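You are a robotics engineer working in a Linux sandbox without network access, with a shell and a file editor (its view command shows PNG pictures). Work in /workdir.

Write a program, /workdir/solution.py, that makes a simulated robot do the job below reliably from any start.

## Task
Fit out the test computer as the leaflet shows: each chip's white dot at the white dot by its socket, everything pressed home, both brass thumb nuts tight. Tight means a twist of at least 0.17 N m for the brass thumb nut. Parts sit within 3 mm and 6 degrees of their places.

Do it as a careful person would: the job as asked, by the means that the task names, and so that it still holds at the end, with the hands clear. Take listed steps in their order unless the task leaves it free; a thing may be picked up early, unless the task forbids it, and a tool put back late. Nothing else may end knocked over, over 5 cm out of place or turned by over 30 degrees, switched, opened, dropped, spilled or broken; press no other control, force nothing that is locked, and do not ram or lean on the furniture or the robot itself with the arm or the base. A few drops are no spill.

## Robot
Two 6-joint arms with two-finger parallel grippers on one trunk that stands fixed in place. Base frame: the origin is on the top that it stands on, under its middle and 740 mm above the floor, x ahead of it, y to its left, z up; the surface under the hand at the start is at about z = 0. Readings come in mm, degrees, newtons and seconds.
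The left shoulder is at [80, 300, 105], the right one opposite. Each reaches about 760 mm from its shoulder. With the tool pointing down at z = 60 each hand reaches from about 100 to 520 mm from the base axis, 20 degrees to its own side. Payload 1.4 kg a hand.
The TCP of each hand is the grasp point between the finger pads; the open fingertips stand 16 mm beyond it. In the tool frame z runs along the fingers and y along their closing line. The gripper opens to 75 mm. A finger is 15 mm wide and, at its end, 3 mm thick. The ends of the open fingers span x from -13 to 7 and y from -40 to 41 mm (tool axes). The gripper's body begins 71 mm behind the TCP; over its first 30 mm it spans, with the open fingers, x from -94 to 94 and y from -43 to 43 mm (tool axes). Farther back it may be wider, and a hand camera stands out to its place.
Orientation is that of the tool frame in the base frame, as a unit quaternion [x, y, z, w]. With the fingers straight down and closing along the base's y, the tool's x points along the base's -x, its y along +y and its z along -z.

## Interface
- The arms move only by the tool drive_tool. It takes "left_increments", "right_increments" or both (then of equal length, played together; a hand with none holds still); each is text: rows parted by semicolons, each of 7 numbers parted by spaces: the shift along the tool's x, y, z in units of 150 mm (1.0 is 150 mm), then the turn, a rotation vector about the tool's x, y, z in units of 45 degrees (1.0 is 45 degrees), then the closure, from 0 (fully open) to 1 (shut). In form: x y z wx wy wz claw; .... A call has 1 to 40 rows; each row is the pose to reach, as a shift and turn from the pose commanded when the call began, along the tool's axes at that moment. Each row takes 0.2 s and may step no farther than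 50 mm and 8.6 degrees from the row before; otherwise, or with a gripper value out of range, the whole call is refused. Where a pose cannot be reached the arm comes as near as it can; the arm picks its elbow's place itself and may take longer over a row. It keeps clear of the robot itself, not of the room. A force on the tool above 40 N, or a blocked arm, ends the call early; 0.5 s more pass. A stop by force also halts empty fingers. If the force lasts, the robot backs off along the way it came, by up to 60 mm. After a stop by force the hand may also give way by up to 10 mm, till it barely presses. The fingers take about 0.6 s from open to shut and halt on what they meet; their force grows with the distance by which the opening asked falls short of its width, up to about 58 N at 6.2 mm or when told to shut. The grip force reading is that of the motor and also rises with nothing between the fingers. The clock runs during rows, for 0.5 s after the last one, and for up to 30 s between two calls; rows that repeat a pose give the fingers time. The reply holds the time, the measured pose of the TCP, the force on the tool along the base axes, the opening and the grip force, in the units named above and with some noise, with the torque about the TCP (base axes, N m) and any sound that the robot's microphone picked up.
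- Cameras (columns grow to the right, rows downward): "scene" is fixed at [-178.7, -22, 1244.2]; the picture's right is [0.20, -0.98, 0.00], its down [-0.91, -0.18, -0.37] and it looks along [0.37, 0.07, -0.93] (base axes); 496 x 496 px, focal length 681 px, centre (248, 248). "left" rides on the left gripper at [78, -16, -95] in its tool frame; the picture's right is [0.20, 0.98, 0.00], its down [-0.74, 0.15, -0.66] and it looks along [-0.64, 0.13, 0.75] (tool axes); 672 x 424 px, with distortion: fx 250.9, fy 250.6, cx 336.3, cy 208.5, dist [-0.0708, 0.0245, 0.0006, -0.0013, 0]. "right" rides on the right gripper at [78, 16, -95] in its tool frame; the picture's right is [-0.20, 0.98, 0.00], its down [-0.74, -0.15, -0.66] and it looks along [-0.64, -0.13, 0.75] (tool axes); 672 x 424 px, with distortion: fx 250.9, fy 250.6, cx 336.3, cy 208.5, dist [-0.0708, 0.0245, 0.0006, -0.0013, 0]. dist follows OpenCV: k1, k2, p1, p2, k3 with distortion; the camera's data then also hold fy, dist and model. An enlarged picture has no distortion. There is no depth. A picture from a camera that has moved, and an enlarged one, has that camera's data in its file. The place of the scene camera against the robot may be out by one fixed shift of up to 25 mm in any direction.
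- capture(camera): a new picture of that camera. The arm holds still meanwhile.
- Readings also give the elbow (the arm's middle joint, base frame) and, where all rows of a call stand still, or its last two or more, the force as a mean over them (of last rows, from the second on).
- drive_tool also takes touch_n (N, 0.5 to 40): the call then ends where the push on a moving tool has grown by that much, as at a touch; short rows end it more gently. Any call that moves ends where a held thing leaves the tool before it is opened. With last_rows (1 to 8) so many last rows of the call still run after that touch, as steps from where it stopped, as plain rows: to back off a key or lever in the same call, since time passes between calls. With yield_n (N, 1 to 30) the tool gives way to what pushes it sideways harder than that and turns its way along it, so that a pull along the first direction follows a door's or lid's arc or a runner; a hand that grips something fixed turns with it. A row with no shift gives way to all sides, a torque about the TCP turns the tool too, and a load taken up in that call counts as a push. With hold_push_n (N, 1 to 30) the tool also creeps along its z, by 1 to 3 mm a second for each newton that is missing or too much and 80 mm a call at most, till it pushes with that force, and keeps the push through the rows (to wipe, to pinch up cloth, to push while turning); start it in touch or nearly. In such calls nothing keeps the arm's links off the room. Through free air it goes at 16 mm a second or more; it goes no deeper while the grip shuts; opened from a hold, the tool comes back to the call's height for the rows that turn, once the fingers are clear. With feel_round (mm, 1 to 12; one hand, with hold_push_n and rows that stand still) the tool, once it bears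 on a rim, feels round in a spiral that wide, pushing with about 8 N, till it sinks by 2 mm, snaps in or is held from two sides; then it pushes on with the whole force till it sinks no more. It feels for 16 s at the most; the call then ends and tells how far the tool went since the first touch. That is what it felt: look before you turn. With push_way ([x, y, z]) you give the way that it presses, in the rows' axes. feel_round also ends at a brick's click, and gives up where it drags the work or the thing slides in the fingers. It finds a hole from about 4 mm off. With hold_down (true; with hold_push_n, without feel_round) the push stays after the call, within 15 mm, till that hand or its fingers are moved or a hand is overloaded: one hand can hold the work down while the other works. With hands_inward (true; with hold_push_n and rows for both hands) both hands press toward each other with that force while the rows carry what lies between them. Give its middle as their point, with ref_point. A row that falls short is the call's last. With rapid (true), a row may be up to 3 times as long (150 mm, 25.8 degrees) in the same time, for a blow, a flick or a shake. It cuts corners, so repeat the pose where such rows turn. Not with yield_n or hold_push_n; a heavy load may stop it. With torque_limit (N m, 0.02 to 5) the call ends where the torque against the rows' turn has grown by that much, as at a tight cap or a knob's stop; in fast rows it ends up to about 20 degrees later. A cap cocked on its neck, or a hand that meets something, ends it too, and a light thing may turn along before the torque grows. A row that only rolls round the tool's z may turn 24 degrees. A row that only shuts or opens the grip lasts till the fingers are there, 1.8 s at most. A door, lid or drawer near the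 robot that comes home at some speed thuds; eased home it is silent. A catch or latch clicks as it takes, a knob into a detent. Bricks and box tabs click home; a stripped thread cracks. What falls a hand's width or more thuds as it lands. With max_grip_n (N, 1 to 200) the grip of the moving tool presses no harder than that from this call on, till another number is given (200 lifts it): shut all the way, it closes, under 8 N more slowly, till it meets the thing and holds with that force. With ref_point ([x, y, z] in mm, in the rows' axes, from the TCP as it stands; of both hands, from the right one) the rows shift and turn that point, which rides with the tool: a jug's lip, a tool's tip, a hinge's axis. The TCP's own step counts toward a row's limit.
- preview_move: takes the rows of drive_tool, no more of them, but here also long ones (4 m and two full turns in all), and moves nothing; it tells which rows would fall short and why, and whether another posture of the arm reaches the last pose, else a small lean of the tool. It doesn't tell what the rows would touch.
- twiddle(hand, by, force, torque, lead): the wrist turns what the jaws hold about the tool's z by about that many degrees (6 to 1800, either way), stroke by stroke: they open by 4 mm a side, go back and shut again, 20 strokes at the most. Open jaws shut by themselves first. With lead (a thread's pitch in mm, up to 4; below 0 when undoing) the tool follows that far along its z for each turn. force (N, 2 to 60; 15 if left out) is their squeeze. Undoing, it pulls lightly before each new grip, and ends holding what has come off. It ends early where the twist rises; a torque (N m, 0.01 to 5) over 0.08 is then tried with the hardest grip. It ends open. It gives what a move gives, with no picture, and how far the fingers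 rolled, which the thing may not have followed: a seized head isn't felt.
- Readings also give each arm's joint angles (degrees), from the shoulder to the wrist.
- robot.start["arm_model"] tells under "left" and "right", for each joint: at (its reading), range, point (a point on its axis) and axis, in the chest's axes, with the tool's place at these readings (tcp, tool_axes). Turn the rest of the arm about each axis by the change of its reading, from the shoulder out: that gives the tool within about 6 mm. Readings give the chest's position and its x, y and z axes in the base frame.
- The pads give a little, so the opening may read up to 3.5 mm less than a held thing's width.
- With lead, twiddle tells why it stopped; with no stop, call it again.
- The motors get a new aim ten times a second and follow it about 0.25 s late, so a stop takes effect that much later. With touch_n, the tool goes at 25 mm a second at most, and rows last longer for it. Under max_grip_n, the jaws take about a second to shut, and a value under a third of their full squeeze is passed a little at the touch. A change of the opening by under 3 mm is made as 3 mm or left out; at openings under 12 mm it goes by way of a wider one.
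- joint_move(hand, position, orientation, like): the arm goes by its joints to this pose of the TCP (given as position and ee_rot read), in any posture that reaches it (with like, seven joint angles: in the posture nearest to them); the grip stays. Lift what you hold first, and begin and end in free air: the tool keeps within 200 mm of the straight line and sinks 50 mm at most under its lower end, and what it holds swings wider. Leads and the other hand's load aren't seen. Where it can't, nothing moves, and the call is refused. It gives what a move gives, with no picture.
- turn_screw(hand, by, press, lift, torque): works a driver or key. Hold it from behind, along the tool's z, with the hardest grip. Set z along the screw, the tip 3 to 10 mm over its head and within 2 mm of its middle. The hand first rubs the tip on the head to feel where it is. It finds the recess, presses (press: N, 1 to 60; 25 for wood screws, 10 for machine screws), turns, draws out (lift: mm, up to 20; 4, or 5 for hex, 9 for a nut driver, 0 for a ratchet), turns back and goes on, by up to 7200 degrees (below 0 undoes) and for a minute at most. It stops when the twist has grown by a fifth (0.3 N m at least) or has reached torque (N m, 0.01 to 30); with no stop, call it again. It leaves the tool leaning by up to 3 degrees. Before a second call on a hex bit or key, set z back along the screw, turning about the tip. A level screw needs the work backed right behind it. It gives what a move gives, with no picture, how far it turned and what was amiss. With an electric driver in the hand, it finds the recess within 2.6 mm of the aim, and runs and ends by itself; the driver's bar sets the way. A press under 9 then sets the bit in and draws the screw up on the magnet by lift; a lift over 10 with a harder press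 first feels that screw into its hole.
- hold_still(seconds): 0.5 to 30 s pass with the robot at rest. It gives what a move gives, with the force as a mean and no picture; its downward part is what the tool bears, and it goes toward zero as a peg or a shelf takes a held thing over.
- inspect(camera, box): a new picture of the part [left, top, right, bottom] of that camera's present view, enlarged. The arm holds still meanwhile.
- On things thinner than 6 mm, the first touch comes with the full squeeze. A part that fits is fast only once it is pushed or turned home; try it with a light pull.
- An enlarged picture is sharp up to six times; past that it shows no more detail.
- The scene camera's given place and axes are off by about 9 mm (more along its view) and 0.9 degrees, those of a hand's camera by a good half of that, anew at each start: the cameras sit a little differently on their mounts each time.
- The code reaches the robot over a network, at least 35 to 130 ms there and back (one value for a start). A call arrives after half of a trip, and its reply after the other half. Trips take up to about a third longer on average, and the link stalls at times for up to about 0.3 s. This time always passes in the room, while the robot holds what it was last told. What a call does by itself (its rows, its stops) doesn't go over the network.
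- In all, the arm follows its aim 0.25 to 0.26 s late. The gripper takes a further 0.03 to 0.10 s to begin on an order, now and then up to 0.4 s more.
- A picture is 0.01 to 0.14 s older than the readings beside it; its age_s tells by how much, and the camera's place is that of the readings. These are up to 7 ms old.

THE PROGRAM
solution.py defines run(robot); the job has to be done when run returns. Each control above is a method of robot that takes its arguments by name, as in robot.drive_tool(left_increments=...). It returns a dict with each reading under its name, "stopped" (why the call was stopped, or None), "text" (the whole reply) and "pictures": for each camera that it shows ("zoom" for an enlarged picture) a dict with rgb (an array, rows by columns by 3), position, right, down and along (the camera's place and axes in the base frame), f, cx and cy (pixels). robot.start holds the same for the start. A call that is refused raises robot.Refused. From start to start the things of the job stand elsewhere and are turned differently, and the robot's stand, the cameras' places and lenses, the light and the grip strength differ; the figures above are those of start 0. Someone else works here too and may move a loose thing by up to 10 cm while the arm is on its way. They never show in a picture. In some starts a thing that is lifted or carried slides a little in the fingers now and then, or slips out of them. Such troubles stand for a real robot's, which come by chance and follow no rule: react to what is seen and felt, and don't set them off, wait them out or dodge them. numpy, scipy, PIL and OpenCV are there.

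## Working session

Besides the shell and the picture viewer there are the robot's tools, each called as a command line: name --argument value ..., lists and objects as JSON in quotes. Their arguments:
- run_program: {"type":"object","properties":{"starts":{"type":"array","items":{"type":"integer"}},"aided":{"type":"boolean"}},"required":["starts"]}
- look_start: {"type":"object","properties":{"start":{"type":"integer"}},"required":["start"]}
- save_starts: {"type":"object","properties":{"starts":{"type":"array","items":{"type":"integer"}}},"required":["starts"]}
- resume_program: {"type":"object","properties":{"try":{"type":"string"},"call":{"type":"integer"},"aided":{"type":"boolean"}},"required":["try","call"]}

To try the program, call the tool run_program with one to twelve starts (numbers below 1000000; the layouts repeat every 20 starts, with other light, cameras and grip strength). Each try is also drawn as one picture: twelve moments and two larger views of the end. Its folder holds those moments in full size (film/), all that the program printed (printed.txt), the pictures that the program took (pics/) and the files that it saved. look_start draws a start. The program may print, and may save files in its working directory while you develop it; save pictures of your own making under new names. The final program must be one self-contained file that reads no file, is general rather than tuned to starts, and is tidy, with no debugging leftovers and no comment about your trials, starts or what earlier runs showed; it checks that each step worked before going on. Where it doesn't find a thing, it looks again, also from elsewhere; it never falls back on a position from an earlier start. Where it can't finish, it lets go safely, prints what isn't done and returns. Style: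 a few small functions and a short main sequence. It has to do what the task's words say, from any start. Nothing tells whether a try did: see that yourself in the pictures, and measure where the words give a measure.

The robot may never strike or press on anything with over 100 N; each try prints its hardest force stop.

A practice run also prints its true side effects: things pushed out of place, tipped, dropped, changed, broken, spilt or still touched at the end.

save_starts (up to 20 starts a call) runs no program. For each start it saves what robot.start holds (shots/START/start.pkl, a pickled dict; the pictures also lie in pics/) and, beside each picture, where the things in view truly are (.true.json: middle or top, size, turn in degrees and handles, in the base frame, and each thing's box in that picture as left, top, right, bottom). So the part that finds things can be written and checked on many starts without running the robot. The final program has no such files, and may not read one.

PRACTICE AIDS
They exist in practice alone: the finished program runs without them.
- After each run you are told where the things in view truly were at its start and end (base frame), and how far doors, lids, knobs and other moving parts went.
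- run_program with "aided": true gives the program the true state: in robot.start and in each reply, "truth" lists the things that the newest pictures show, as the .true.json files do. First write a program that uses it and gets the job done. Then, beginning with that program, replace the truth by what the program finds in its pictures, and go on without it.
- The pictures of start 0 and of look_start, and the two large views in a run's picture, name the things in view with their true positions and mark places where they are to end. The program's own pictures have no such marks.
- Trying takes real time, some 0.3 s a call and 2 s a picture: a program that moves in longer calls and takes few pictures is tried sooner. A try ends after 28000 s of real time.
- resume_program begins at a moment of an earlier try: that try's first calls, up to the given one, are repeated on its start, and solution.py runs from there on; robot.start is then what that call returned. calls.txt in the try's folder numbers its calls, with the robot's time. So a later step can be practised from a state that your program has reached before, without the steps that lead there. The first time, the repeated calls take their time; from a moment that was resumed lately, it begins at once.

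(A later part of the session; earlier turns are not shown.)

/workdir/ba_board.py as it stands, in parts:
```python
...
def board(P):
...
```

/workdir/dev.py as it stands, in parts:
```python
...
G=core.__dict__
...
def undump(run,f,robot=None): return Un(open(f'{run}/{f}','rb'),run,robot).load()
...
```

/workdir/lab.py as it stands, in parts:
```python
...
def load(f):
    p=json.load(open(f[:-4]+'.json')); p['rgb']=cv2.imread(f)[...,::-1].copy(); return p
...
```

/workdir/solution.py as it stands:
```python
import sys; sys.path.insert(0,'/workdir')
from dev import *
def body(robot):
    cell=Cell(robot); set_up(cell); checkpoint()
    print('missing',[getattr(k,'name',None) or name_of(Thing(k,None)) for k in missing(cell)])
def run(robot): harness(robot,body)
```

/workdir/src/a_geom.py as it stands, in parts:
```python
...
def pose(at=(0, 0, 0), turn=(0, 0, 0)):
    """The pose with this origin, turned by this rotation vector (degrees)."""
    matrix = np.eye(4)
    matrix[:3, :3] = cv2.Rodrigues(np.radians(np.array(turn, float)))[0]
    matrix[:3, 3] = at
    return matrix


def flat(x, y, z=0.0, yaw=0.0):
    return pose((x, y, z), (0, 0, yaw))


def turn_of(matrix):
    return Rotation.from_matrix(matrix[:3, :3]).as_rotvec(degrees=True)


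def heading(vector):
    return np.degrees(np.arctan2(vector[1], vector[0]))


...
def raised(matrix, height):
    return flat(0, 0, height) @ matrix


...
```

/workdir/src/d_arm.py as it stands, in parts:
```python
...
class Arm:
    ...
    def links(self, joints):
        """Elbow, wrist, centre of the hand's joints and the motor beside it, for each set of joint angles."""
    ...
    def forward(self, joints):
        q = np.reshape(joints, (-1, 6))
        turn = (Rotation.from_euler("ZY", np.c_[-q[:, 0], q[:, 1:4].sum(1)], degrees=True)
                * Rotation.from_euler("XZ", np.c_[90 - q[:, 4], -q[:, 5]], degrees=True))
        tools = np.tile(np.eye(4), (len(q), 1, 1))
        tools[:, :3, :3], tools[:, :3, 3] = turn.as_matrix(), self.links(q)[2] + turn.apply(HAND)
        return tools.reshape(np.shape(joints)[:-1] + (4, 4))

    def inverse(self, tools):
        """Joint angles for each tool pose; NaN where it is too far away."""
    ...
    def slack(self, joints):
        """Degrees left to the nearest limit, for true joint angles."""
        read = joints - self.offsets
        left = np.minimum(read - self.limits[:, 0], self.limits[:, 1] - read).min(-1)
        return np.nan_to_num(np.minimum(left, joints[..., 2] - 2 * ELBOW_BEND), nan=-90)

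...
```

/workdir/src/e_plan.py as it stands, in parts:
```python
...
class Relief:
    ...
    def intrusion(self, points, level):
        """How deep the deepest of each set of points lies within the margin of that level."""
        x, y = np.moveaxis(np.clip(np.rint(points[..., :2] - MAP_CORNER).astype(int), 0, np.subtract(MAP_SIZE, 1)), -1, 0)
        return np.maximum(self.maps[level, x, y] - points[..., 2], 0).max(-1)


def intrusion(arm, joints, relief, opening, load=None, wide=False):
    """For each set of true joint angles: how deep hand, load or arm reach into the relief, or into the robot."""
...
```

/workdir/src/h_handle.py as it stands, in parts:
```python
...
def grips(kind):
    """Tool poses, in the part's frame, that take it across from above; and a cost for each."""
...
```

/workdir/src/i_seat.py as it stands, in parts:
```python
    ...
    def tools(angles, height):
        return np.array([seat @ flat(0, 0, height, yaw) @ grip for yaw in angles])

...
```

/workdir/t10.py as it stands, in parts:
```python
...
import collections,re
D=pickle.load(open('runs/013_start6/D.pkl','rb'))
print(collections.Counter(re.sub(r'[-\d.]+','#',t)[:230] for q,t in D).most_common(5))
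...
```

```bash
cd /workdir; cat > diag.py <<'EOF'
from dev import *
import sys
G['log']=lambda *a:None
def parts_of(arm,joints,relief,opening):
    tools,(elbow,wrist,centre,motor)=arm.forward(joints),arm.links(joints)
    tips,rest=(np.concatenate([part[side]+(0,side*opening/2,0) for side in (-1,1)]) for part in (TIP_SKIN,FINGER_SKIN)); o=[]
    for points,level in ((tips,0),(rest,1),(BODY_SKIN,1)):
        placed=points@tools[:,:3,:3].transpose(0,2,1)+tools[:,None,:3,3]; o.append(relief.intrusion(placed,level))
    hip=np.array([arm.foot.real,arm.foot.imag,SHOULDER[1]])
    placed=np.r_[rest,BODY_SKIN]@tools[:,:3,:3].transpose(0,2,1)+tools[:,None,:3,3]
    for start,bone,radius in ((hip,elbow-hip,76),(hip,np.array([[0,0,-SHOULDER[1]]]),78)):
        offsets,bone=placed[:,::3]-start,bone[:,None]; share=np.clip((offsets*bone).sum(2)/(bone*bone).sum(2),0,1); o.append(np.maximum(radius-norm(offsets-share[...,None]*bone,axis=2).min(1),0))
    bones=np.stack([elbow+share*(wrist-elbow) for share in np.linspace(0,1,5)]+[centre,motor],1); o.append(relief.intrusion(bones,3))
    return np.array(o).T
def diag(cell,part,n=4):
    takes,costs=grips(part.kind)
    for arm in cell.arms:
        relief=cell.relief(arm,part); rows=[]
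        for t,c in zip(takes,costs):
            J=arm.inverse(np.array([raised(part.pose@t,h) for h in (0,12,24)])); sl=arm.slack(J)
            if sl.min()>-15:
                P=parts_of(arm,J,relief,part.kind.width+10).max(0); rows.append((max(2-sl.min(),0)+P.max(),turn_of(flat(0,0,0,90-heading(t[:,1]))@t@pose(turn=(0,180,0)))[1],c,sl.min(),P.round(0),J[0].round(0)))
        for r in sorted(rows,key=lambda r:r[0])[:n]: print('  ',arm.side,'bad %.0f tilt %.0f cost %.0f slack %.0f'%r[:4],'tips,fing,body,upper,hip,bones',*r[4:])
if __name__=='__main__':
  for run,k in (('040_start0',LYING_FUSE),('040_start1',LYING_FUSE),('040_start7',LYING_FUSE),('040_start8',LYING_FUSE),('040_start12',LYING_FUSE),('040_start10',SINK)):
    run='runs/'+run; f=sorted(glob.glob(run+'/cell_*.pkl'),key=lambda f:int(f.split('_')[-1][:-4])); cell=undump(run,os.path.basename(f[1]))
    for p in cell.parts:
        if p.kind is k: print(run,gap(np.eye(4),p.pose),'board',cell.board.pose[:2,3]); diag(cell,p,3)
  print(cell.arms[0].limits, cell.arms[0].links(PARKED), cell.arms[0].forward(PARKED))
EOF
python diag.py
```

```text
runs/040_start0 [143.22 272.48  -0.11  -0.06  -0.64 -87.  ] board [320.52  26.69]
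   left bad 19 tilt 20 cost 8 slack 18 tips,fing,body,upper,hip,bones [ 0.  0.  0. 19. 18.  0.] [ 55. -14. 148.  62. 100. -30.]
   left bad 20 tilt 20 cost 2 slack 19 tips,fing,body,upper,hip,bones [ 0.  0.  0. 20. 18.  0.] [ 55. -13. 149.  61. 100. -30.]
   left bad 25 tilt 30 cost 9 slack 17 tips,fing,body,upper,hip,bones [ 0.  0.  0. 25. 10.  0.] [ 60.  -1. 145.  63. 103. -24.]
   right bad 558 tilt -46 cost 11 slack 51 tips,fing,body,upper,hip,bones [558. 543. 486.   0.   0. 404.] [-80.  42.  81.  12.  99.  10.]
   right bad 558 tilt -30 cost 9 slack 8 tips,fing,body,upper,hip,bones [558. 538. 488.   0.   0. 416.] [-81.  59.  43.  49.  96.  11.]
   right bad 558 tilt -38 cost 10 slack 34 tips,fing,body,upper,hip,bones [558. 540. 490.   0.   0. 424.] [-80.  48.  66.  29.  97.  10.]
runs/040_start0 [372.14 182.05  -0.18   0.22   0.25 -74.84] board [320.52  26.69]
   left bad 0 tilt -0 cost 0 slack 27 tips,fing,body,upper,hip,bones [0. 0. 0. 0. 0. 0.] [ 27.  24. 101.  55.  90. -48.]
   left bad 0 tilt -0 cost 6 slack 26 tips,fing,body,upper,hip,bones [0. 0. 0. 0. 0. 0.] [ 27.  24. 100.  56.  90. -48.]
   left bad 0 tilt -10 cost 1 slack 34 tips,fing,body,upper,hip,bones [0. 0. 0. 0. 0. 0.] [ 23.  18. 108.  48.  82. -52.]
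   right bad 26 tilt -38 cost 10 slack 11 tips,fing,body,upper,hip,bones [ 0.  0. 26.  0.  0.  0.] [-51.  58.  45.  52. 120.  47.]
   right bad 28 tilt -38 cost 4 slack 12 tips,fing,body,upper,hip,bones [ 0.  0. 28.  0.  0.  0.] [-51.  58.  46.  51. 120.  47.]
   right bad 34 tilt -46 cost 11 slack 29 tips,fing,body,upper,hip,bones [ 0.  0. 34.  0.  0.  0.] [-49.  52.  60.  37. 127.  46.]
runs/040_start1 [ 357.68  491.31    2.96   -4.63   28.81 -173.97] board [306.79 333.55]
   left bad 0 tilt -10 cost 7 slack 45 tips,fing,body,upper,hip,bones [0. 0. 0. 0. 0. 0.] [-22.  18. 109.  39. 105. -22.]
   left bad 0 tilt 10 cost 7 slack 20 tips,fing,body,upper,hip,bones [0. 0. 0. 0. 0. 0.] [-20.  36.  86.  65. 111. -14.]
   left bad 0 tilt 20 cost 8 slack 6 tips,fing,body,upper,hip,bones [0. 0. 0. 0. 0. 0.] [-20.  47.  72.  79. 113.  -9.]
runs/040_start1 [279.16 689.21  -0.17   0.45  -0.17 100.52] board [306.79 333.55]
   left bad 0 tilt -30 cost 3 slack 51 tips,fing,body,upper,hip,bones [0. 0. 0. 0. 0. 0.] [-56.  28.  95.  34. 111.  40.]
   left bad 0 tilt -30 cost 9 slack 51 tips,fing,body,upper,hip,bones [0. 0. 0. 0. 0. 0.] [-56.  28.  95.  34. 111.  40.]
   left bad 0 tilt -38 cost 4 slack 62 tips,fing,body,upper,hip,bones [0. 0. 0. 0. 0. 0.] [-54.  24. 104.  23. 117.  40.]
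runs/040_start7 [176.72 317.34  -0.13  -0.65  -0.56 -22.25] board [316.24  26.87]
   left bad 19 tilt 30 cost 3 slack 16 tips,fing,body,upper,hip,bones [ 0.  3.  0. 19.  0.  0.] [  7.  11. 131.  66.  97. -14.]
   left bad 19 tilt 30 cost 9 slack 15 tips,fing,body,upper,hip,bones [ 0.  1.  0. 19.  0.  0.] [  7.  11. 131.  66.  97. -14.]
   left bad 27 tilt 20 cost 8 slack 19 tips,fing,body,upper,hip,bones [ 0.  0.  0. 27. 12.  0.] [  5.   0. 136.  62.  95. -16.]
runs/040_start7 [105.46  88.19  -0.08   0.36   0.21 158.4 ] board [316.24  26.87]
   left bad 0 tilt -0 cost 0 slack 6 tips,fing,body,upper,hip,bones [0. 0. 0. 0. 0. 0.] [  89.  -12.  141.   51.   90. -113.]
   left bad 0 tilt -0 cost 6 slack 6 tips,fing,body,upper,hip,bones [0. 0. 0. 0. 0. 0.] [  89.  -12.  140.   52.   90. -113.]
   left bad 0 tilt 10 cost 1 slack 14 tips,fing,body,upper,hip,bones [0. 0. 0. 0. 0. 0.] [  97.  -14.  144.   47.   99. -105.]
   right bad 0 tilt -10 cost 1 slack 27 tips,fing,body,upper,hip,bones [0. 0. 0. 0. 0. 0.] [-85.  30.  91.  57. 100.  73.]
   right bad 0 tilt -10 cost 7 slack 26 tips,fing,body,upper,hip,bones [0. 0. 0. 0. 0. 0.] [-85.  29.  91.  57. 100.  73.]
   right bad 0 tilt -20 cost 2 slack 30 tips,fing,body,upper,hip,bones [0. 0. 0. 0. 0. 0.] [-81.  27.  94.  54. 110.  77.]
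runs/040_start8 [335.42 586.62  -0.14  -0.27  -0.04 -46.07] board [330.52 234.45]
   left bad 0 tilt 30 cost 3 slack 18 tips,fing,body,upper,hip,bones [0. 0. 0. 0. 0. 0.] [-29.  40.  86.  63. 119. -72.]
   left bad 0 tilt 30 cost 9 slack 17 tips,fing,body,upper,hip,bones [0. 0. 0. 0. 0. 0.] [-29.  40.  85.  63. 119. -72.]
   left bad 0 tilt -38 cost 4 slack 15 tips,fing,body,upper,hip,bones [0. 0. 0. 0. 0. 0.] [-36.  34.  86.  66. 127. 100.]
runs/040_start8 [ 294.25  574.11   -0.15   -0.32   -0.15 -174.65] board [330.52 234.45]
   left bad 0 tilt -0 cost 0 slack 21 tips,fing,body,upper,hip,bones [0. 0. 0. 0. 0. 0.] [-45.  31.  91.  59.  90. -40.]
   left bad 0 tilt -0 cost 6 slack 21 tips,fing,body,upper,hip,bones [0. 0. 0. 0. 0. 0.] [-45.  30.  90.  59.  90. -40.]
   left bad 0 tilt -10 cost 1 slack 31 tips,fing,body,upper,hip,bones [0. 0. 0. 0. 0. 0.] [-48.  24. 100.  49.  83. -42.]
runs/040_start12 [ 412.83  264.84    5.6    -2.23   -2.81 -133.67] board [326.51  30.71]
   left bad 4 tilt 20 cost 8 slack 4 tips,fing,body,upper,hip,bones [4. 0. 0. 0. 0. 0.] [  19.   11.  121.   39.  105. -115.]
   left bad 5 tilt -10 cost 7 slack 29 tips,fing,body,upper,hip,bones [5. 0. 0. 0. 0. 0.] [  2.  22. 100.  52.  95.  49.]
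   left bad 5 tilt 30 cost 9 slack 7 tips,fing,body,upper,hip,bones [5. 0. 0. 0. 0. 0.] [  24.   11.  127.   31.  115. -112.]
runs/040_start12 [310.51 353.56  -0.07   0.44  -0.   104.47] board [326.51  30.71]
   left bad 0 tilt -10 cost 1 slack 27 tips,fing,body,upper,hip,bones [0. 0. 0. 0. 0. 0.] [-15.   2. 127.  51. 100.  89.]
   left bad 0 tilt -10 cost 7 slack 27 tips,fing,body,upper,hip,bones [0. 0. 0. 0. 0. 0.] [-15.   2. 127.  52. 100.  89.]
   left bad 0 tilt -20 cost 2 slack 20 tips,fing,body,upper,hip,bones [0. 0. 0. 0. 0. 0.] [ -8.   3. 126.  54. 110.  96.]
runs/040_start10 [138.74 380.66   0.01  -0.49  -1.48 173.16] board [321.83 333.64]
   left bad 10 tilt -0 cost 6 slack 23 tips,fing,body,upper,hip,bones [ 0.  0.  0. 10. 10.  0.] [-31. -27. 148.  58.  91. -37.]
   left bad 12 tilt 10 cost 8 slack 20 tips,fing,body,upper,hip,bones [ 0.  0.  0. 12.  8.  0.] [-26. -19. 146.  60.  96. -33.]
   left bad 12 tilt -0 cost 1 slack 23 tips,fing,body,upper,hip,bones [ 0.  0.  0. 10. 12.  0.] [-33. -29. 150.  58.  91. -40.]
[[-148.  173.]
 [ -88.  118.]
 [   2.  175.]
 [ -88.   88.]
 [   2.  178.]
 [-118.  118.]] [[-10.29 300.   353.08]
 [186.55 300.   510.9 ]
 [238.81 300.   458.64]
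 [270.63 300.   490.46]] [[ -0.71   0.     0.71 325.11]
 [  0.     1.     0.   300.  ]
 [ -0.71   0.    -0.71 310.04]
 [  0.     0.     0.     1.  ]]
```

View /workdir/shots/0/pics/000_scene.png

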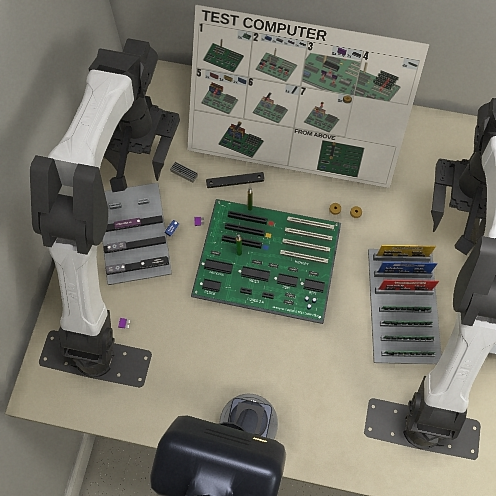

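```bash
cd /workdir; grep -l preview runs/*/solution.py t*.py | head; grep -h "REPLY" runs/03[0-9]*/log.txt runs/040*/log.txt | cut -c1-330 | awk '{$1="";$2=""; print}' | sort | uniq -c | sort -rn | head -20
```

```text
runs/004_start0/solution.py
runs/013_start6/solution.py
      1   REPLY drive_tool {} | stopped in row 5 (left hand): the held thing left the tool; the commanded pose is now the measured one | left joints allow a turn about the tool's z of: [140.0, -100.0]
      1   REPLY drive_tool {} | None | left hand out of reach, approached as far as the arm can: row 7 (row 7: joint 4 at its end (1 is at the shoulder); short by 5.0 mm and 0.0 degrees) / left joints allow a turn about the tool's z of: [10.0, -80.0]
```

```bash
cd /workdir; cat runs/013_start6/solution.py | head -50; cat runs/013_start6/log.txt 2>/dev/null | cut -c1-260 | head -40; grep -l "left the tool" runs/*/log.txt; grep -B12 -A6 "left the tool" $(grep -l "left the tool" runs/*/log.txt | head -1) | cut -c1-200
```

```text
import sys; sys.path.insert(0,'/workdir')
from dev import *
def body(robot):
    arm=Arm(robot,'left'); q0=np.array([20,0,100,65,90,0.]); arm.drive(arm.sweep([q0])); rng=np.random.default_rng(1); D=[]
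    while len(D)<500:
        q=rng.uniform([-60,-50,60,-10,30,-112],[100,70,170,86,150,112]); T=arm.forward(q); r=abs(T[0,3]+1j*T[1,3]-arm.foot)
        if T[2,3]<0 or T[2,3]>200 or T[2,2]>-0.5 or (r>270 and norm(T[:2,3])>200) or abs(arm.inverse(T)-q).max()>.1: continue
        S=inv(arm.told)@arm.forward(np.linspace(q0,q,5)[1:])
        o=robot.r.preview_move(left_increments=';'.join(' '.join('%.5f'%v for v in np.r_[s[:3,3]/150,turn_of(s)/45,0]) for s in S)); D.append((q,o['text']))
    pickle.dump(D,open('D.pkl','wb'))
def run(robot): harness(robot,body)
runs/029_start6/log.txt
runs/031_start6/log.txt
 283    665 arc -95 95 [-1.52 -1.56 -0.53  0.18  0.34 -0.92] 0.49 [ 0.7 -0.6  0.9] [-0.05, 0.03, -0.03] 32.3 0.0 ([94.0, 107.0], -125.0)
 284    668 grip 25 21.4
 285    670 arc 95 76 [-0.47 -0.91 -1.14 -0.11 -0.06  1.36] -1.50 [-2.5  1.9 -0.1] [-0.01, 0.07, 0.17] 21.0 22.0 ([94.0, 107.0], -125.0)
 286    672 arc 76 57 [ 0.97 -1.12 -0.51 -0.25 -0.32  1.06] -1.10 [-0.9  0.7 -1. ] [-0.05, 0.06, 0.09] 21.2 23.9 ([94.0, 107.0], -125.0)
 287    674 arc 57 38 [ 2.8  -1.75 -0.58 -0.43 -0.51  1.9 ] -1.73 [-1.1  1.  -1.1] [0.12, 0.01, 0.21] 21.2 23.9 ([94.0, 107.0], -125.0)
 288    676 arc 38 19 [ 5.88 -4.28 -0.22 -0.94 -1.52  1.49] -1.47 [-0.8  1.9  0. ] [-0.03, -0.02, 0.16] 20.6 24.6 ([94.0, 107.0], -125.0)
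 289    678   REPLY drive_tool {} | stopped in row 7 (left hand): the held thing left the tool; the commanded pose is now the measured one | left joints allow a turn about the tool's z of: [120.0, -12
 289    678 arc 19 0 [ 11.44 -12.04   0.    -2.63  -2.74   0.17] -0.41 [ 1.7 -1.   0.7] [0.02, -0.06, 0.04] 0.0 38.4 ([94.0, 107.0], -125.0)
 290    680 arc 0 -19 [ 11.11 -12.89  -0.24  -2.86  -2.35   0.08] -0.22 [ 3.7 -3.3  1.1] [-0.06, 0.04, 0.02] 0.0 38.8 ([94.0, 107.0], -125.0)
 291    682 arc -19 -38 [ 10.18 -13.9   -0.18  -2.94  -1.86   0.29] -0.41 [ 3.  -4.1  0.8] [-0.03, 0.07, 0.06] 0.0 39.1 ([94.0, 107.0], -125.0)
 292    684 arc -38 -57 [  8.88 -14.87   0.04  -3.1   -1.58  -0.27] 0.03 [ 2.3 -3.4  1.2] [-0.06, 0.06, 0.05] 0.0 39.0 ([94.0, 107.0], -125.0)
 293    686 arc -57 -76 [  7.5  -14.97  -0.09  -3.1   -1.51  -0.35] -0.01 [-1.3 -0.6 -1.9] [-0.06, -0.03, 0.04] 0.0 39.0 ([94.0, 107.0], -125.0)
 294    688 arc -76 -95 [  6.24 -14.81   0.02  -2.95  -1.06  -0.28] -0.08 [ 1.9 -2.9  0.9] [-0.05, 0.06, -0.02] 0.0 38.6 ([94.0, 107.0], -125.0)
 296    696 arc -95 95 [-0.75 -1.07 -0.61  0.13  0.19 -0.56] 0.26 [1.9 0.  0.2] [-0.01, 0.01, -0.03] 32.0 0.0 ([94.0, 107.0], -125.0)
 297    699 grip 40 21.3
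 298    701 arc 95 76 [ 0.25 -0.61 -1.03 -0.11 -0.05  1.86] -1.88 [-2.   0.5  0.8] [-0.02, -0.03, 0.27] 20.8 36.4 ([94.0, 107.0], -125.0)
 299    702 arc 76 57 [ 1.45 -0.79 -0.36 -0.46 -0.47  1.64] -1.51 [1.1 0.1 0. ] [0.17, 0.2, 0.12] 21.1 37.7 ([94.0, 107.0], -125.0)
 300    704 arc 57 38 [ 2.8  -1.39 -0.34 -0.54 -0.39  2.7 ] -2.33 [-0.7  1.  -0.6] [0.17, 0.09, 0.25] 21.0 37.2 ([94.0, 107.0], -125.0)
 301    707   REPLY drive_tool {} | stopped in row 7 (left hand): the held thing left the tool; the commanded pose is now the measured one | left joints allow a turn about the tool's z of: [140.0, -10
 301    707 arc 38 19 [16.66 -9.07 -0.55 -2.2  -3.73  0.75] -0.57 [-0.1  1.1 -1. ] [-0.02, 0.03, 0.03] 0.0 38.5 ([94.0, 107.0], -125.0)
 302    709 arc 19 0 [13.13 -9.62 -0.17 -1.99 -2.99  0.33] -0.41 [ 1.3  0.9 -1.5] [-0.07, -0.02, 0.05] 0.0 39.0 ([94.0, 107.0], -125.0)
 303    711 arc 0 -19 [ 12.26 -11.56   0.41  -2.49  -2.84  -0.18] -0.00 [ 4.  -2.2  0.5] [-0.06, 0.08, 0.05] 0.0 38.2 ([94.0, 107.0], -125.0)
 304    713 arc -19 -38 [ 11.31 -12.59   0.29  -2.63  -2.57  -0.12] -0.11 [ 1.4 -1.  -0.6] [-0.07, 0.01, 0.0] 0.0 38.8 ([94.0, 107.0], -125.0)
 305    715 arc -38 -57 [  9.77 -13.54   0.6   -2.74  -2.18  -0.43] 0.10 [ 3.5 -3.7  0.7] [-0.05, 0.04, 0.04] 0.0 38.7 ([94.0, 107.0], -125.0)
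 306    717 arc -57 -76 [  8.03 -14.09   0.35  -2.63  -1.63  -0.59] 0.19 [ 3.1 -2.8  0.9] [-0.08, 0.01, 0.04] 0.0 39.1 ([94.0, 107.0], -125.0)
 307    719 arc -76 -95 [  6.42 -13.58   0.53  -2.87  -1.28  -0.79] 0.48 [ 3.2 -4.  -0.4] [-0.05, -0.04, 0.01] 0.0 38.3 ([94.0, 107.0], -125.0)
 309    728 arc -95 95 [-4.17  0.66  0.11  0.59  0.8  -0.55] 0.15 [ 1.5 -0.6  0.8] [-0.01, 0.04, 0.0] 32.0 0.1 ([94.0, 107.0], -125.0)
 310    730 grip 200 21.2
 311    732 arc 95 76 [-0.83 -0.12  0.24  0.18  0.17  2.23] -2.32 [-1.5  1.5  0.9] [-0.03, -0.05, 0.38] 20.7 50.4 ([94.0, 107.0], -125.0)
 312    734 arc 76 57 [-0.17 -0.4   0.29 -0.15 -0.19  1.52] -1.53 [ 0.  -1.9 -0.9] [0.11, 0.12, 0.2] 21.0 50.3 ([94.0, 107.0], -125.0)
 313    736 arc 57 38 [ 1.84 -0.89  0.92 -0.2  -0.27  3.17] -2.88 [-1.   0.7 -1.4] [0.05, 0.01, 0.44] 20.8 49.9 ([94.0, 107.0], -125.0)
 314    738 arc 38 19 [ 5.06 -3.49  0.9  -0.91 -1.39  2.44] -2.27 [ 0.  -1.1 -0.5] [0.33, -0.05, 0.31] 20.4 50.2 ([94.0, 107.0], -125.0)
 315    739   REPLY drive_tool {} | stopped in row 5 (left hand): the held thing left the tool; the commanded pose is now the measured one | left joints allow a turn about the tool's z of: [120.0, -12
 315    739 arc 19 0 [12.11 -8.67  1.55 -2.35 -2.94  3.73] -3.31 [ 2.5 -1.5  0.2] [0.07, 0.01, 0.04] 0.0 38.4 ([94.0, 107.0], -125.0)
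 316    741 arc 0 -19 [ 11.72 -10.28   1.47  -2.8   -2.92   0.23] -0.21 [ 2.8 -2.6  1. ] [-0.04, 0.04, 0.03] 0.0 38.7 ([94.0, 107.0], -125.0)
 317    743 arc -19 -38 [ 10.66 -11.69   1.49  -2.62  -2.73  -0.03] -0.21 [ 3.2 -3.   2.1] [-0.02, 0.06, 0.04] 0.0 38.3 ([94.0, 107.0], -125.0)
 318    745 arc -38 -57 [  9.35 -12.38   1.62  -2.81  -2.09  -0.02] -0.15 [ 3.9 -3.6  1.6] [-0.08, 0.05, 0.05] 0.0 38.9 ([94.0, 107.0], -125.0)
 319    747 arc -57 -76 [  7.96 -12.45   1.62  -3.04  -1.62  -0.35] 0.26 [ 3.1 -3.1  1. ] [-0.02, 0.07, 0.08] 0.0 38.9 ([94.0, 107.0], -125.0)
 320    749 arc -76 -95 [  6.36 -12.86   1.26  -3.08  -1.36  -0.28] 0.08 [ 2.8 -2.3 -0.1] [-0.07, 0.06, 0.03] 0.0 38.7 ([94.0, 107.0], -125.0)
 322    758 arc -95 95 [-0.22 -0.34 -0.07 -0.08 -0.18 -0.57] 0.41 [ 0.2 -1.1 -0.7] [0.01, 0.03, -0.02] 32.0 0.0 ([94.0, 107.0], -125.0)
 323    760 grip 200 21.2
 324    762 arc 95 76 [-0.46  0.66  0.06  0.11  0.02  2.34] -2.29 [-1.6  0.7  0.4] [0.05, 0.05, 0.33] 20.6 50.0 ([94.0, 107.0], -125.0)
 325    764 arc 76 57 [ 3.38  1.01 -0.18 -0.19 -0.78  1.87] -1.52 [-0.2  1.  -0.4] [0.23, 0.14, 0.19] 20.4 49.9 ([94.0, 107.0], -125.0)
 326    766   REPLY drive_tool {} | stopped in row 7 (left hand): the held thing left the tool; the commanded pose is now the measured one | left joints allow a turn about the tool's z of: [160.0, -80
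 326    766 arc 57 38 [15.47 -1.54  0.96 -1.11 -3.62  0.94] -0.32 [ 0.8 -0.3  0.4] [-0.05, -0.02, 0.01] 0.0 37.9 ([94.0, 107.0], -125.0)
 327    768 arc 38 19 [12.89 -2.64  1.52 -1.17 -3.25  0.66] -0.30 [ 1.1  1.1 -0.5] [-0.04, -0.04, 0.02] 0.0 38.4 ([94.0, 107.0], -125.0)
 328    770 arc 19 0 [12.37 -4.8   1.51 -1.63 -3.01  0.44] -0.16 [ 2.5 -0.2  0.3] [0.03, -0.02, 0.01] 0.0 38.5 ([94.0, 107.0], -125.0)
 329    772 arc 0 -19 [11.54 -6.61  1.64 -1.76 -2.74 -0.16] 0.24 [ 4.1 -1.6  2.2] [0.0, 0.06, 0.03] 0.0 38.8 ([94.0, 107.0], -125.0)
 330    774 arc -19 -38 [10.55 -8.37  1.73 -2.01 -2.36 -0.18] 0.19 [ 3.3 -2.9  2.1] [-0.03, -0.02, 0.0] 0.0 38.4 ([94.0, 107.0], -125.0)
 331    776 arc -38 -57 [ 8.99 -9.11  1.84 -2.07 -1.91 -0.25] 0.20 [ 3.8 -2.3  1.6] [-0.02, 0.06, 0.04] 0.0 38.1 ([94.0, 107.0], -125.0)
```

```bash
cd /workdir; cat > t30.py <<'EOF'
from diag import *
D=pickle.load(open('runs/013_start6/D.pkl','rb'))
cell=undump('runs/040_start0','cell_67.pkl'); arm=cell.arms[0]
import re
from collections import Counter
print(Counter(re.sub(r'[-\d.]+','#',t)[:150] for q,t in D).most_common(8))
Q=np.array([q for q,t in D]); 
def depth(arm,joints):
    tools,(elbow,wrist,centre,motor)=arm.forward(joints),arm.links(joints)
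    rest=np.concatenate([FINGER_SKIN[side]+(0,side*20,0) for side in (-1,1)]); o=[]
    hip=np.array([arm.foot.real,arm.foot.imag,SHOULDER[1]])
    placed=np.r_[rest,BODY_SKIN]@tools[:,:3,:3].transpose(0,2,1)+tools[:,None,:3,3]
    for start,bone,radius in ((hip,elbow-hip,76),(hip,np.array([[0,0,-SHOULDER[1]]]),78)):
        offsets,bone=placed[:,::3]-start,bone[:,None]; share=np.clip((offsets*bone).sum(2)/(bone*bone).sum(2),0,1); o.append(radius-norm(offsets-share[...,None]*bone,axis=2).min(1))
    return np.array(o).T
d=depth(arm,Q); bad=np.array(['row 4' in t or 'rows' in t and '4' in t.split('\n')[0] for q,t in D])
for k in np.argsort(-d.max(1)):
    if -12<d[k].max()<30: print(d[k].round(0),Q[k].round(0),D[k][1].replace('\n',' ')[:130])
EOF
python t30.py | cut -c1-230 | head -90
```

```text
[('every row is in reach', 314), ("left hand would fall short: row # (row #: the arm would meet the robot's body; short by # mm and # degrees; no clear posture reaches the last pose fro", 114), ("left hand would fall short: row #,
[26. 30.] [-12. -27. 163.  27. 145. -22.] left hand would fall short: row 4 (row 4: the arm would meet the robot's body; short by 67.0 mm and 12.0 degrees; no clear posture
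[ 3. 29.] [ 43. -29. 158.  43. 132.  51.] left hand would fall short: row 4 (row 4: the arm would meet the robot's body; short by 34.0 mm and 8.0 degrees; no clear posture 
[28. 14.] [ -3. -27. 153.  48. 142. -20.] left hand would fall short: row 4 (row 4: the arm would meet the robot's body; short by 54.0 mm and 11.0 degrees; no clear posture
[26. 27.] [ 49. -40. 137.  81.  96.  33.] left hand would fall short: row 4 (row 4: the arm would meet the robot's body; short by 19.0 mm and 1.0 degrees; no clear posture 
[27. 21.] [ 44.   9. 136.  64. 141.  33.] every row is in reach
[23. 27.] [ 18. -39. 160.  58.  97. -74.] left hand would fall short: row 4 (row 4: the arm would meet the robot's body; short by 52.0 mm and 16.0 degrees; no clear posture
[25. 26.] [ 38. -20. 149.  48.  73.  23.] every row is in reach
[25. -7.] [-58.   8. 130.  73.  66. -26.] every row is in reach
[25. 11.] [-51. -39. 150.  59.  49.  19.] every row is in reach
[23. 25.] [ 12. -49. 150.  72.  51. -93.] left hand would fall short: row 4 (row 4: the arm would meet the robot's body; short by 33.0 mm and 16.0 degrees; no clear posture
[23. 25.] [ 70. -32. 154.  44.  56.  23.] left hand would fall short: row 4 (row 4: the arm would meet the robot's body; short by 26.0 mm and 4.0 degrees; no clear posture 
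[23. 25.] [-59. -32. 151.  45.  82. -32.] left hand would fall short: row 4 (row 4: the arm would meet the robot's body; short by 61.0 mm and 9.0 degrees; no clear posture 
[22. 24.] [ 46. -32. 143.  46.  95. -18.] left hand would fall short: row 4 (row 4: the arm would meet the robot's body; short by 11.0 mm and 3.0 degrees; no clear posture 
[24. 23.] [ 68.  10. 159.  42.  44.  23.] left hand would fall short: row 4 (row 4: the arm would meet the robot's body; short by 102.0 mm and 18.0 degrees; no clear postur
[21. 23.] [ 11. -41. 148.  36.  45.  10.] every row is in reach
[16. 23.] [-23. -39. 158.  34.  86.  28.] every row is in reach
[ 22. -16.] [ 90. -48. 138.  69. 129. -16.] every row is in reach
[19. 21.] [  5. -24. 142.  76.  67.  24.] left hand would fall short: row 4 (row 4: the arm would meet the robot's body; short by 25.0 mm and 7.0 degrees; no clear posture 
[21.  8.] [ 71. -22. 148.  52. 126. -22.] every row is in reach
[13. 21.] [-33. -40. 149.  56.  42. -56.] left hand would fall short: row 4 (row 4: the arm would meet the robot's body; short by 19.0 mm and 10.0 degrees; no clear posture
[ 0. 21.] [-45.   1. 162.  46. 141. -59.] left hand would fall short: row 4 (row 4: the arm would meet the robot's body; short by 108.0 mm and 22.0 degrees; no clear postur
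[19. 21.] [ 96. -45. 155.  66. 128. 101.] left hand would fall short: row 4 (row 4: the arm would meet the robot's body; short by 30.0 mm and 10.0 degrees; no clear posture
[15. 20.] [   2.   -5.  155.   58.  139. -105.] every row is in reach
[12. 20.] [ 63. -37. 164.  55.  37.  76.] left hand would fall short: row 4 (row 4: the arm would meet the robot's body; short by 72.0 mm and 19.0 degrees; no clear posture
[ 20. -50.] [ 63. -27. 127.  85. 139.  -2.] every row is in reach
[17. 19.] [  40.  -46.  150.   67.   96. -106.] left hand would fall short: row 4 (row 4: the arm would meet the robot's body; short by 18.0 mm and 14.0 degrees; no clear posture
[ 19. -17.] [-24. -18. 127.  73.  73.   5.] every row is in reach
[17. 19.] [ 53. -38. 154.  66. 150. -96.] every row is in reach
[13. 18.] [ 82. -12. 142.  71. 103.  49.] left hand would fall short: row 4 (row 4: the arm would meet the robot's body; short by 27.0 mm and 4.0 degrees; no clear posture 
[ 17. -17.] [-42.  -4. 130.  85. 118.  45.] every row is in reach
[12. 16.] [ 87. -20. 151.  27.  45.  -4.] every row is in reach
[ 16. -16.] [ 40. -33. 127.  81.  89.  22.] every row is in reach
[13. 15.] [-47.  -1. 136.  62. 133.  43.] every row is in reach
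[15. 15.] [-41. -15. 134.  74.  52. -52.] every row is in reach
[13. 15.] [ 34. -16. 139.  49.  82.  -8.] left hand would fall short: row 4 (row 4: the arm would meet the robot's body; short by 4.0 mm and 1.0 degrees; no clear posture r
[13. 15.] [ 59. -35. 149.  70.  51.  28.] left hand would fall short: row 4 (row 4: the arm would meet the robot's body; short by 39.0 mm and 6.0 degrees; no clear posture 
[11. 14.] [ 61. -25. 143.  57.  55. -49.] every row is in reach
[12. 14.] [  -1.  -45.  144.   74.  129. -101.] left hand would fall short: row 4 (row 4: the arm would meet the robot's body; short by 9.0 mm and 4.0 degrees; no clear posture r
[13.  9.] [-40.  -2. 137.  56. 148.  27.] every row is in reach
[ 13. -19.] [ 32.  -3. 124.  77.  55. -16.] every row is in reach
[10. 12.] [ 79. -40. 165.  50.  39.  43.] left hand would fall short: row 4 (row 4: the arm would meet the robot's body; short by 74.0 mm and 14.0 degrees; no clear posture
[10. 12.] [ 57. -31. 140.  62.  59. -49.] every row is in reach
[12.  9.] [ 36. -44. 136.  57. 108. -17.] every row is in reach
[ 4. 12.] [ 43. -12. 150.  59.  85.  58.] left hand would fall short: row 4 (row 4: the arm would meet the robot's body; short by 37.0 mm and 7.0 degrees; no clear posture 
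[ 12. -11.] [-27. -13. 127.  75. 114.  32.] every row is in reach
[ 9. 11.] [ 96. -49. 130.  85.  82. -39.] left hand would fall short: row 4 (row 4: the arm would meet the robot's body; short by 14.0 mm and 7.0 degrees; no clear posture 
[ 11. -34.] [ -4. -10. 119.  85.  50. -22.] every row is in reach
[10. 11.] [ 32. -34. 133.  57.  84.   6.] every row is in reach
[ 9. 11.] [-29. -28. 145.  35.  64. -17.] every row is in reach
[ 5. 10.] [-11. -29. 156.  55.  99. -96.] left hand would fall short: row 4 (row 4: the arm would meet the robot's body; short by 7.0 mm and 2.0 degrees; no clear posture r
[-4. 10.] [ -9. -12. 146.  59.  48. -63.] every row is in reach
[7. 9.] [-24. -23. 145.  74.  51. -94.] left hand would fall short: row 4 (row 4: the arm would meet the robot's body; short by 12.0 mm and 5.0 degrees; no clear posture 
[  8. -56.] [ 45. -33. 126.  79. 136.  -9.] every row is in reach
[6. 8.] [-37.  -5. 136.  52.  65. -27.] every row is in reach
[5. 8.] [  6. -20. 147.  32. 119.   2.] every row is in reach
[5. 7.] [ 70.  -8. 147.  30. 142.   9.] left hand would fall short: row 4 (row 4: the arm would meet the robot's body; short by 7.0 mm and 4.0 degrees; no clear posture r
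[5. 7.] [ 94. -44. 151.  48. 119.  48.] every row is in reach
[4. 3.] [  5. -15. 132.  58. 107.  21.] every row is in reach
[1. 3.] [ -4. -46. 149.  65.  81. -98.] left hand would fall short: row 4 (row 4: the arm would meet the robot's body; short by 11.0 mm and 5.0 degrees; no clear posture 
[-1.  3.] [ 22.  -9. 142.  74. 118. -85.] left hand would fall short: row 4 (row 4: the arm would meet the robot's body; short by 7.0 mm and 4.0 degrees; no clear posture r
[ 3. -9.] [  5.  11. 132.  81.  67. -48.] every row is in reach
[1. 3.] [ 32. -30. 140.  77.  85.  83.] left hand would fall short: row 4 (row 4: the arm would meet the robot's body; short by 8.0 mm and 3.0 degrees; no clear posture r
[  2. -40.] [ 29.  -9. 122.  74.  79.  11.] every row is in reach
[0. 2.] [ 64. -49. 161.  46. 129. -58.] every row is in reach
[2. 1.] [ 27.  -5. 135.  64. 109.  38.] every row is in reach
[  1. -67.] [ -6.  28. 117.  86.  61.  12.] every row is in reach
[-0.  0.] [100. -48. 131.  55. 127.  24.] every row is in reach
[-2. -0.] [ 25. -46. 132.  82.  88. -66.] every row is in reach
[-19.  -1.] [ -55.   17.  135.   79.   59. -101.] every row is in reach
[ -1. -46.] [ 76. -33. 116.  80.  73.  -9.] every row is in reach
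[-42.  -1.] [ 33.  14. 154.  42. 139. -83.] every row is in reach
[ -2. -22.] [ 27. -34. 122.  72. 119.   5.] every row is in reach
[-4. -3.] [-31. -33. 143.  74. 127. -32.] every row is in reach
[ -3. -63.] [-43.  42. 113.  82. 110.   8.] every row is in reach
[-14.  -4.] [ 18.   2. 142.  67. 110. -94.] every row is in reach
[ -5. -40.] [ 69.   4. 134.  68.  57.  23.] every row is in reach
[-7. -5.] [ 12. -27. 155.  56. 133. 104.] every row is in reach
[ -6. -60.] [ 96. -28. 130.  73.  37.  17.] every row is in reach
[-7. -7.] [ 50. -36. 129.  81. 128.  64.] every row is in reach
[ -7. -71.] [-49.  24. 113.  80. 105.  14.] every row is in reach
[-11.  -8.] [ 16. -19. 144.  67.  88.  75.] every row is in reach
[-10.  -8.] [ 99.  -8. 139.  73.  65.  35.] left hand would fall short: row 4 (row 4: the arm would meet the robot's body; short by 68.0 mm and 11.0 degrees; another posture 
[ -8. -79.] [-10.  26. 118.  77.  52.   8.] every row is in reach
[-11.  -8.] [ 65.  -9. 145.  28.  45.   0.] every row is in reach
[ -9. -65.] [ 73. -21. 113.  82.  77. -24.] every row is in reach
[-10.  -9.] [ 95.  -1. 135.  85. 121. -74.] every row is in reach
[-10.  -9.] [ 51. -17. 142.  74. 120. -46.] every row is in reach
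[ -9. -58.] [-25.  -1. 114.  81. 123.  11.] every row is in reach
[ -9. -11.] [ -5.  -5. 132.  52.  96.  17.] every row is in reach
```

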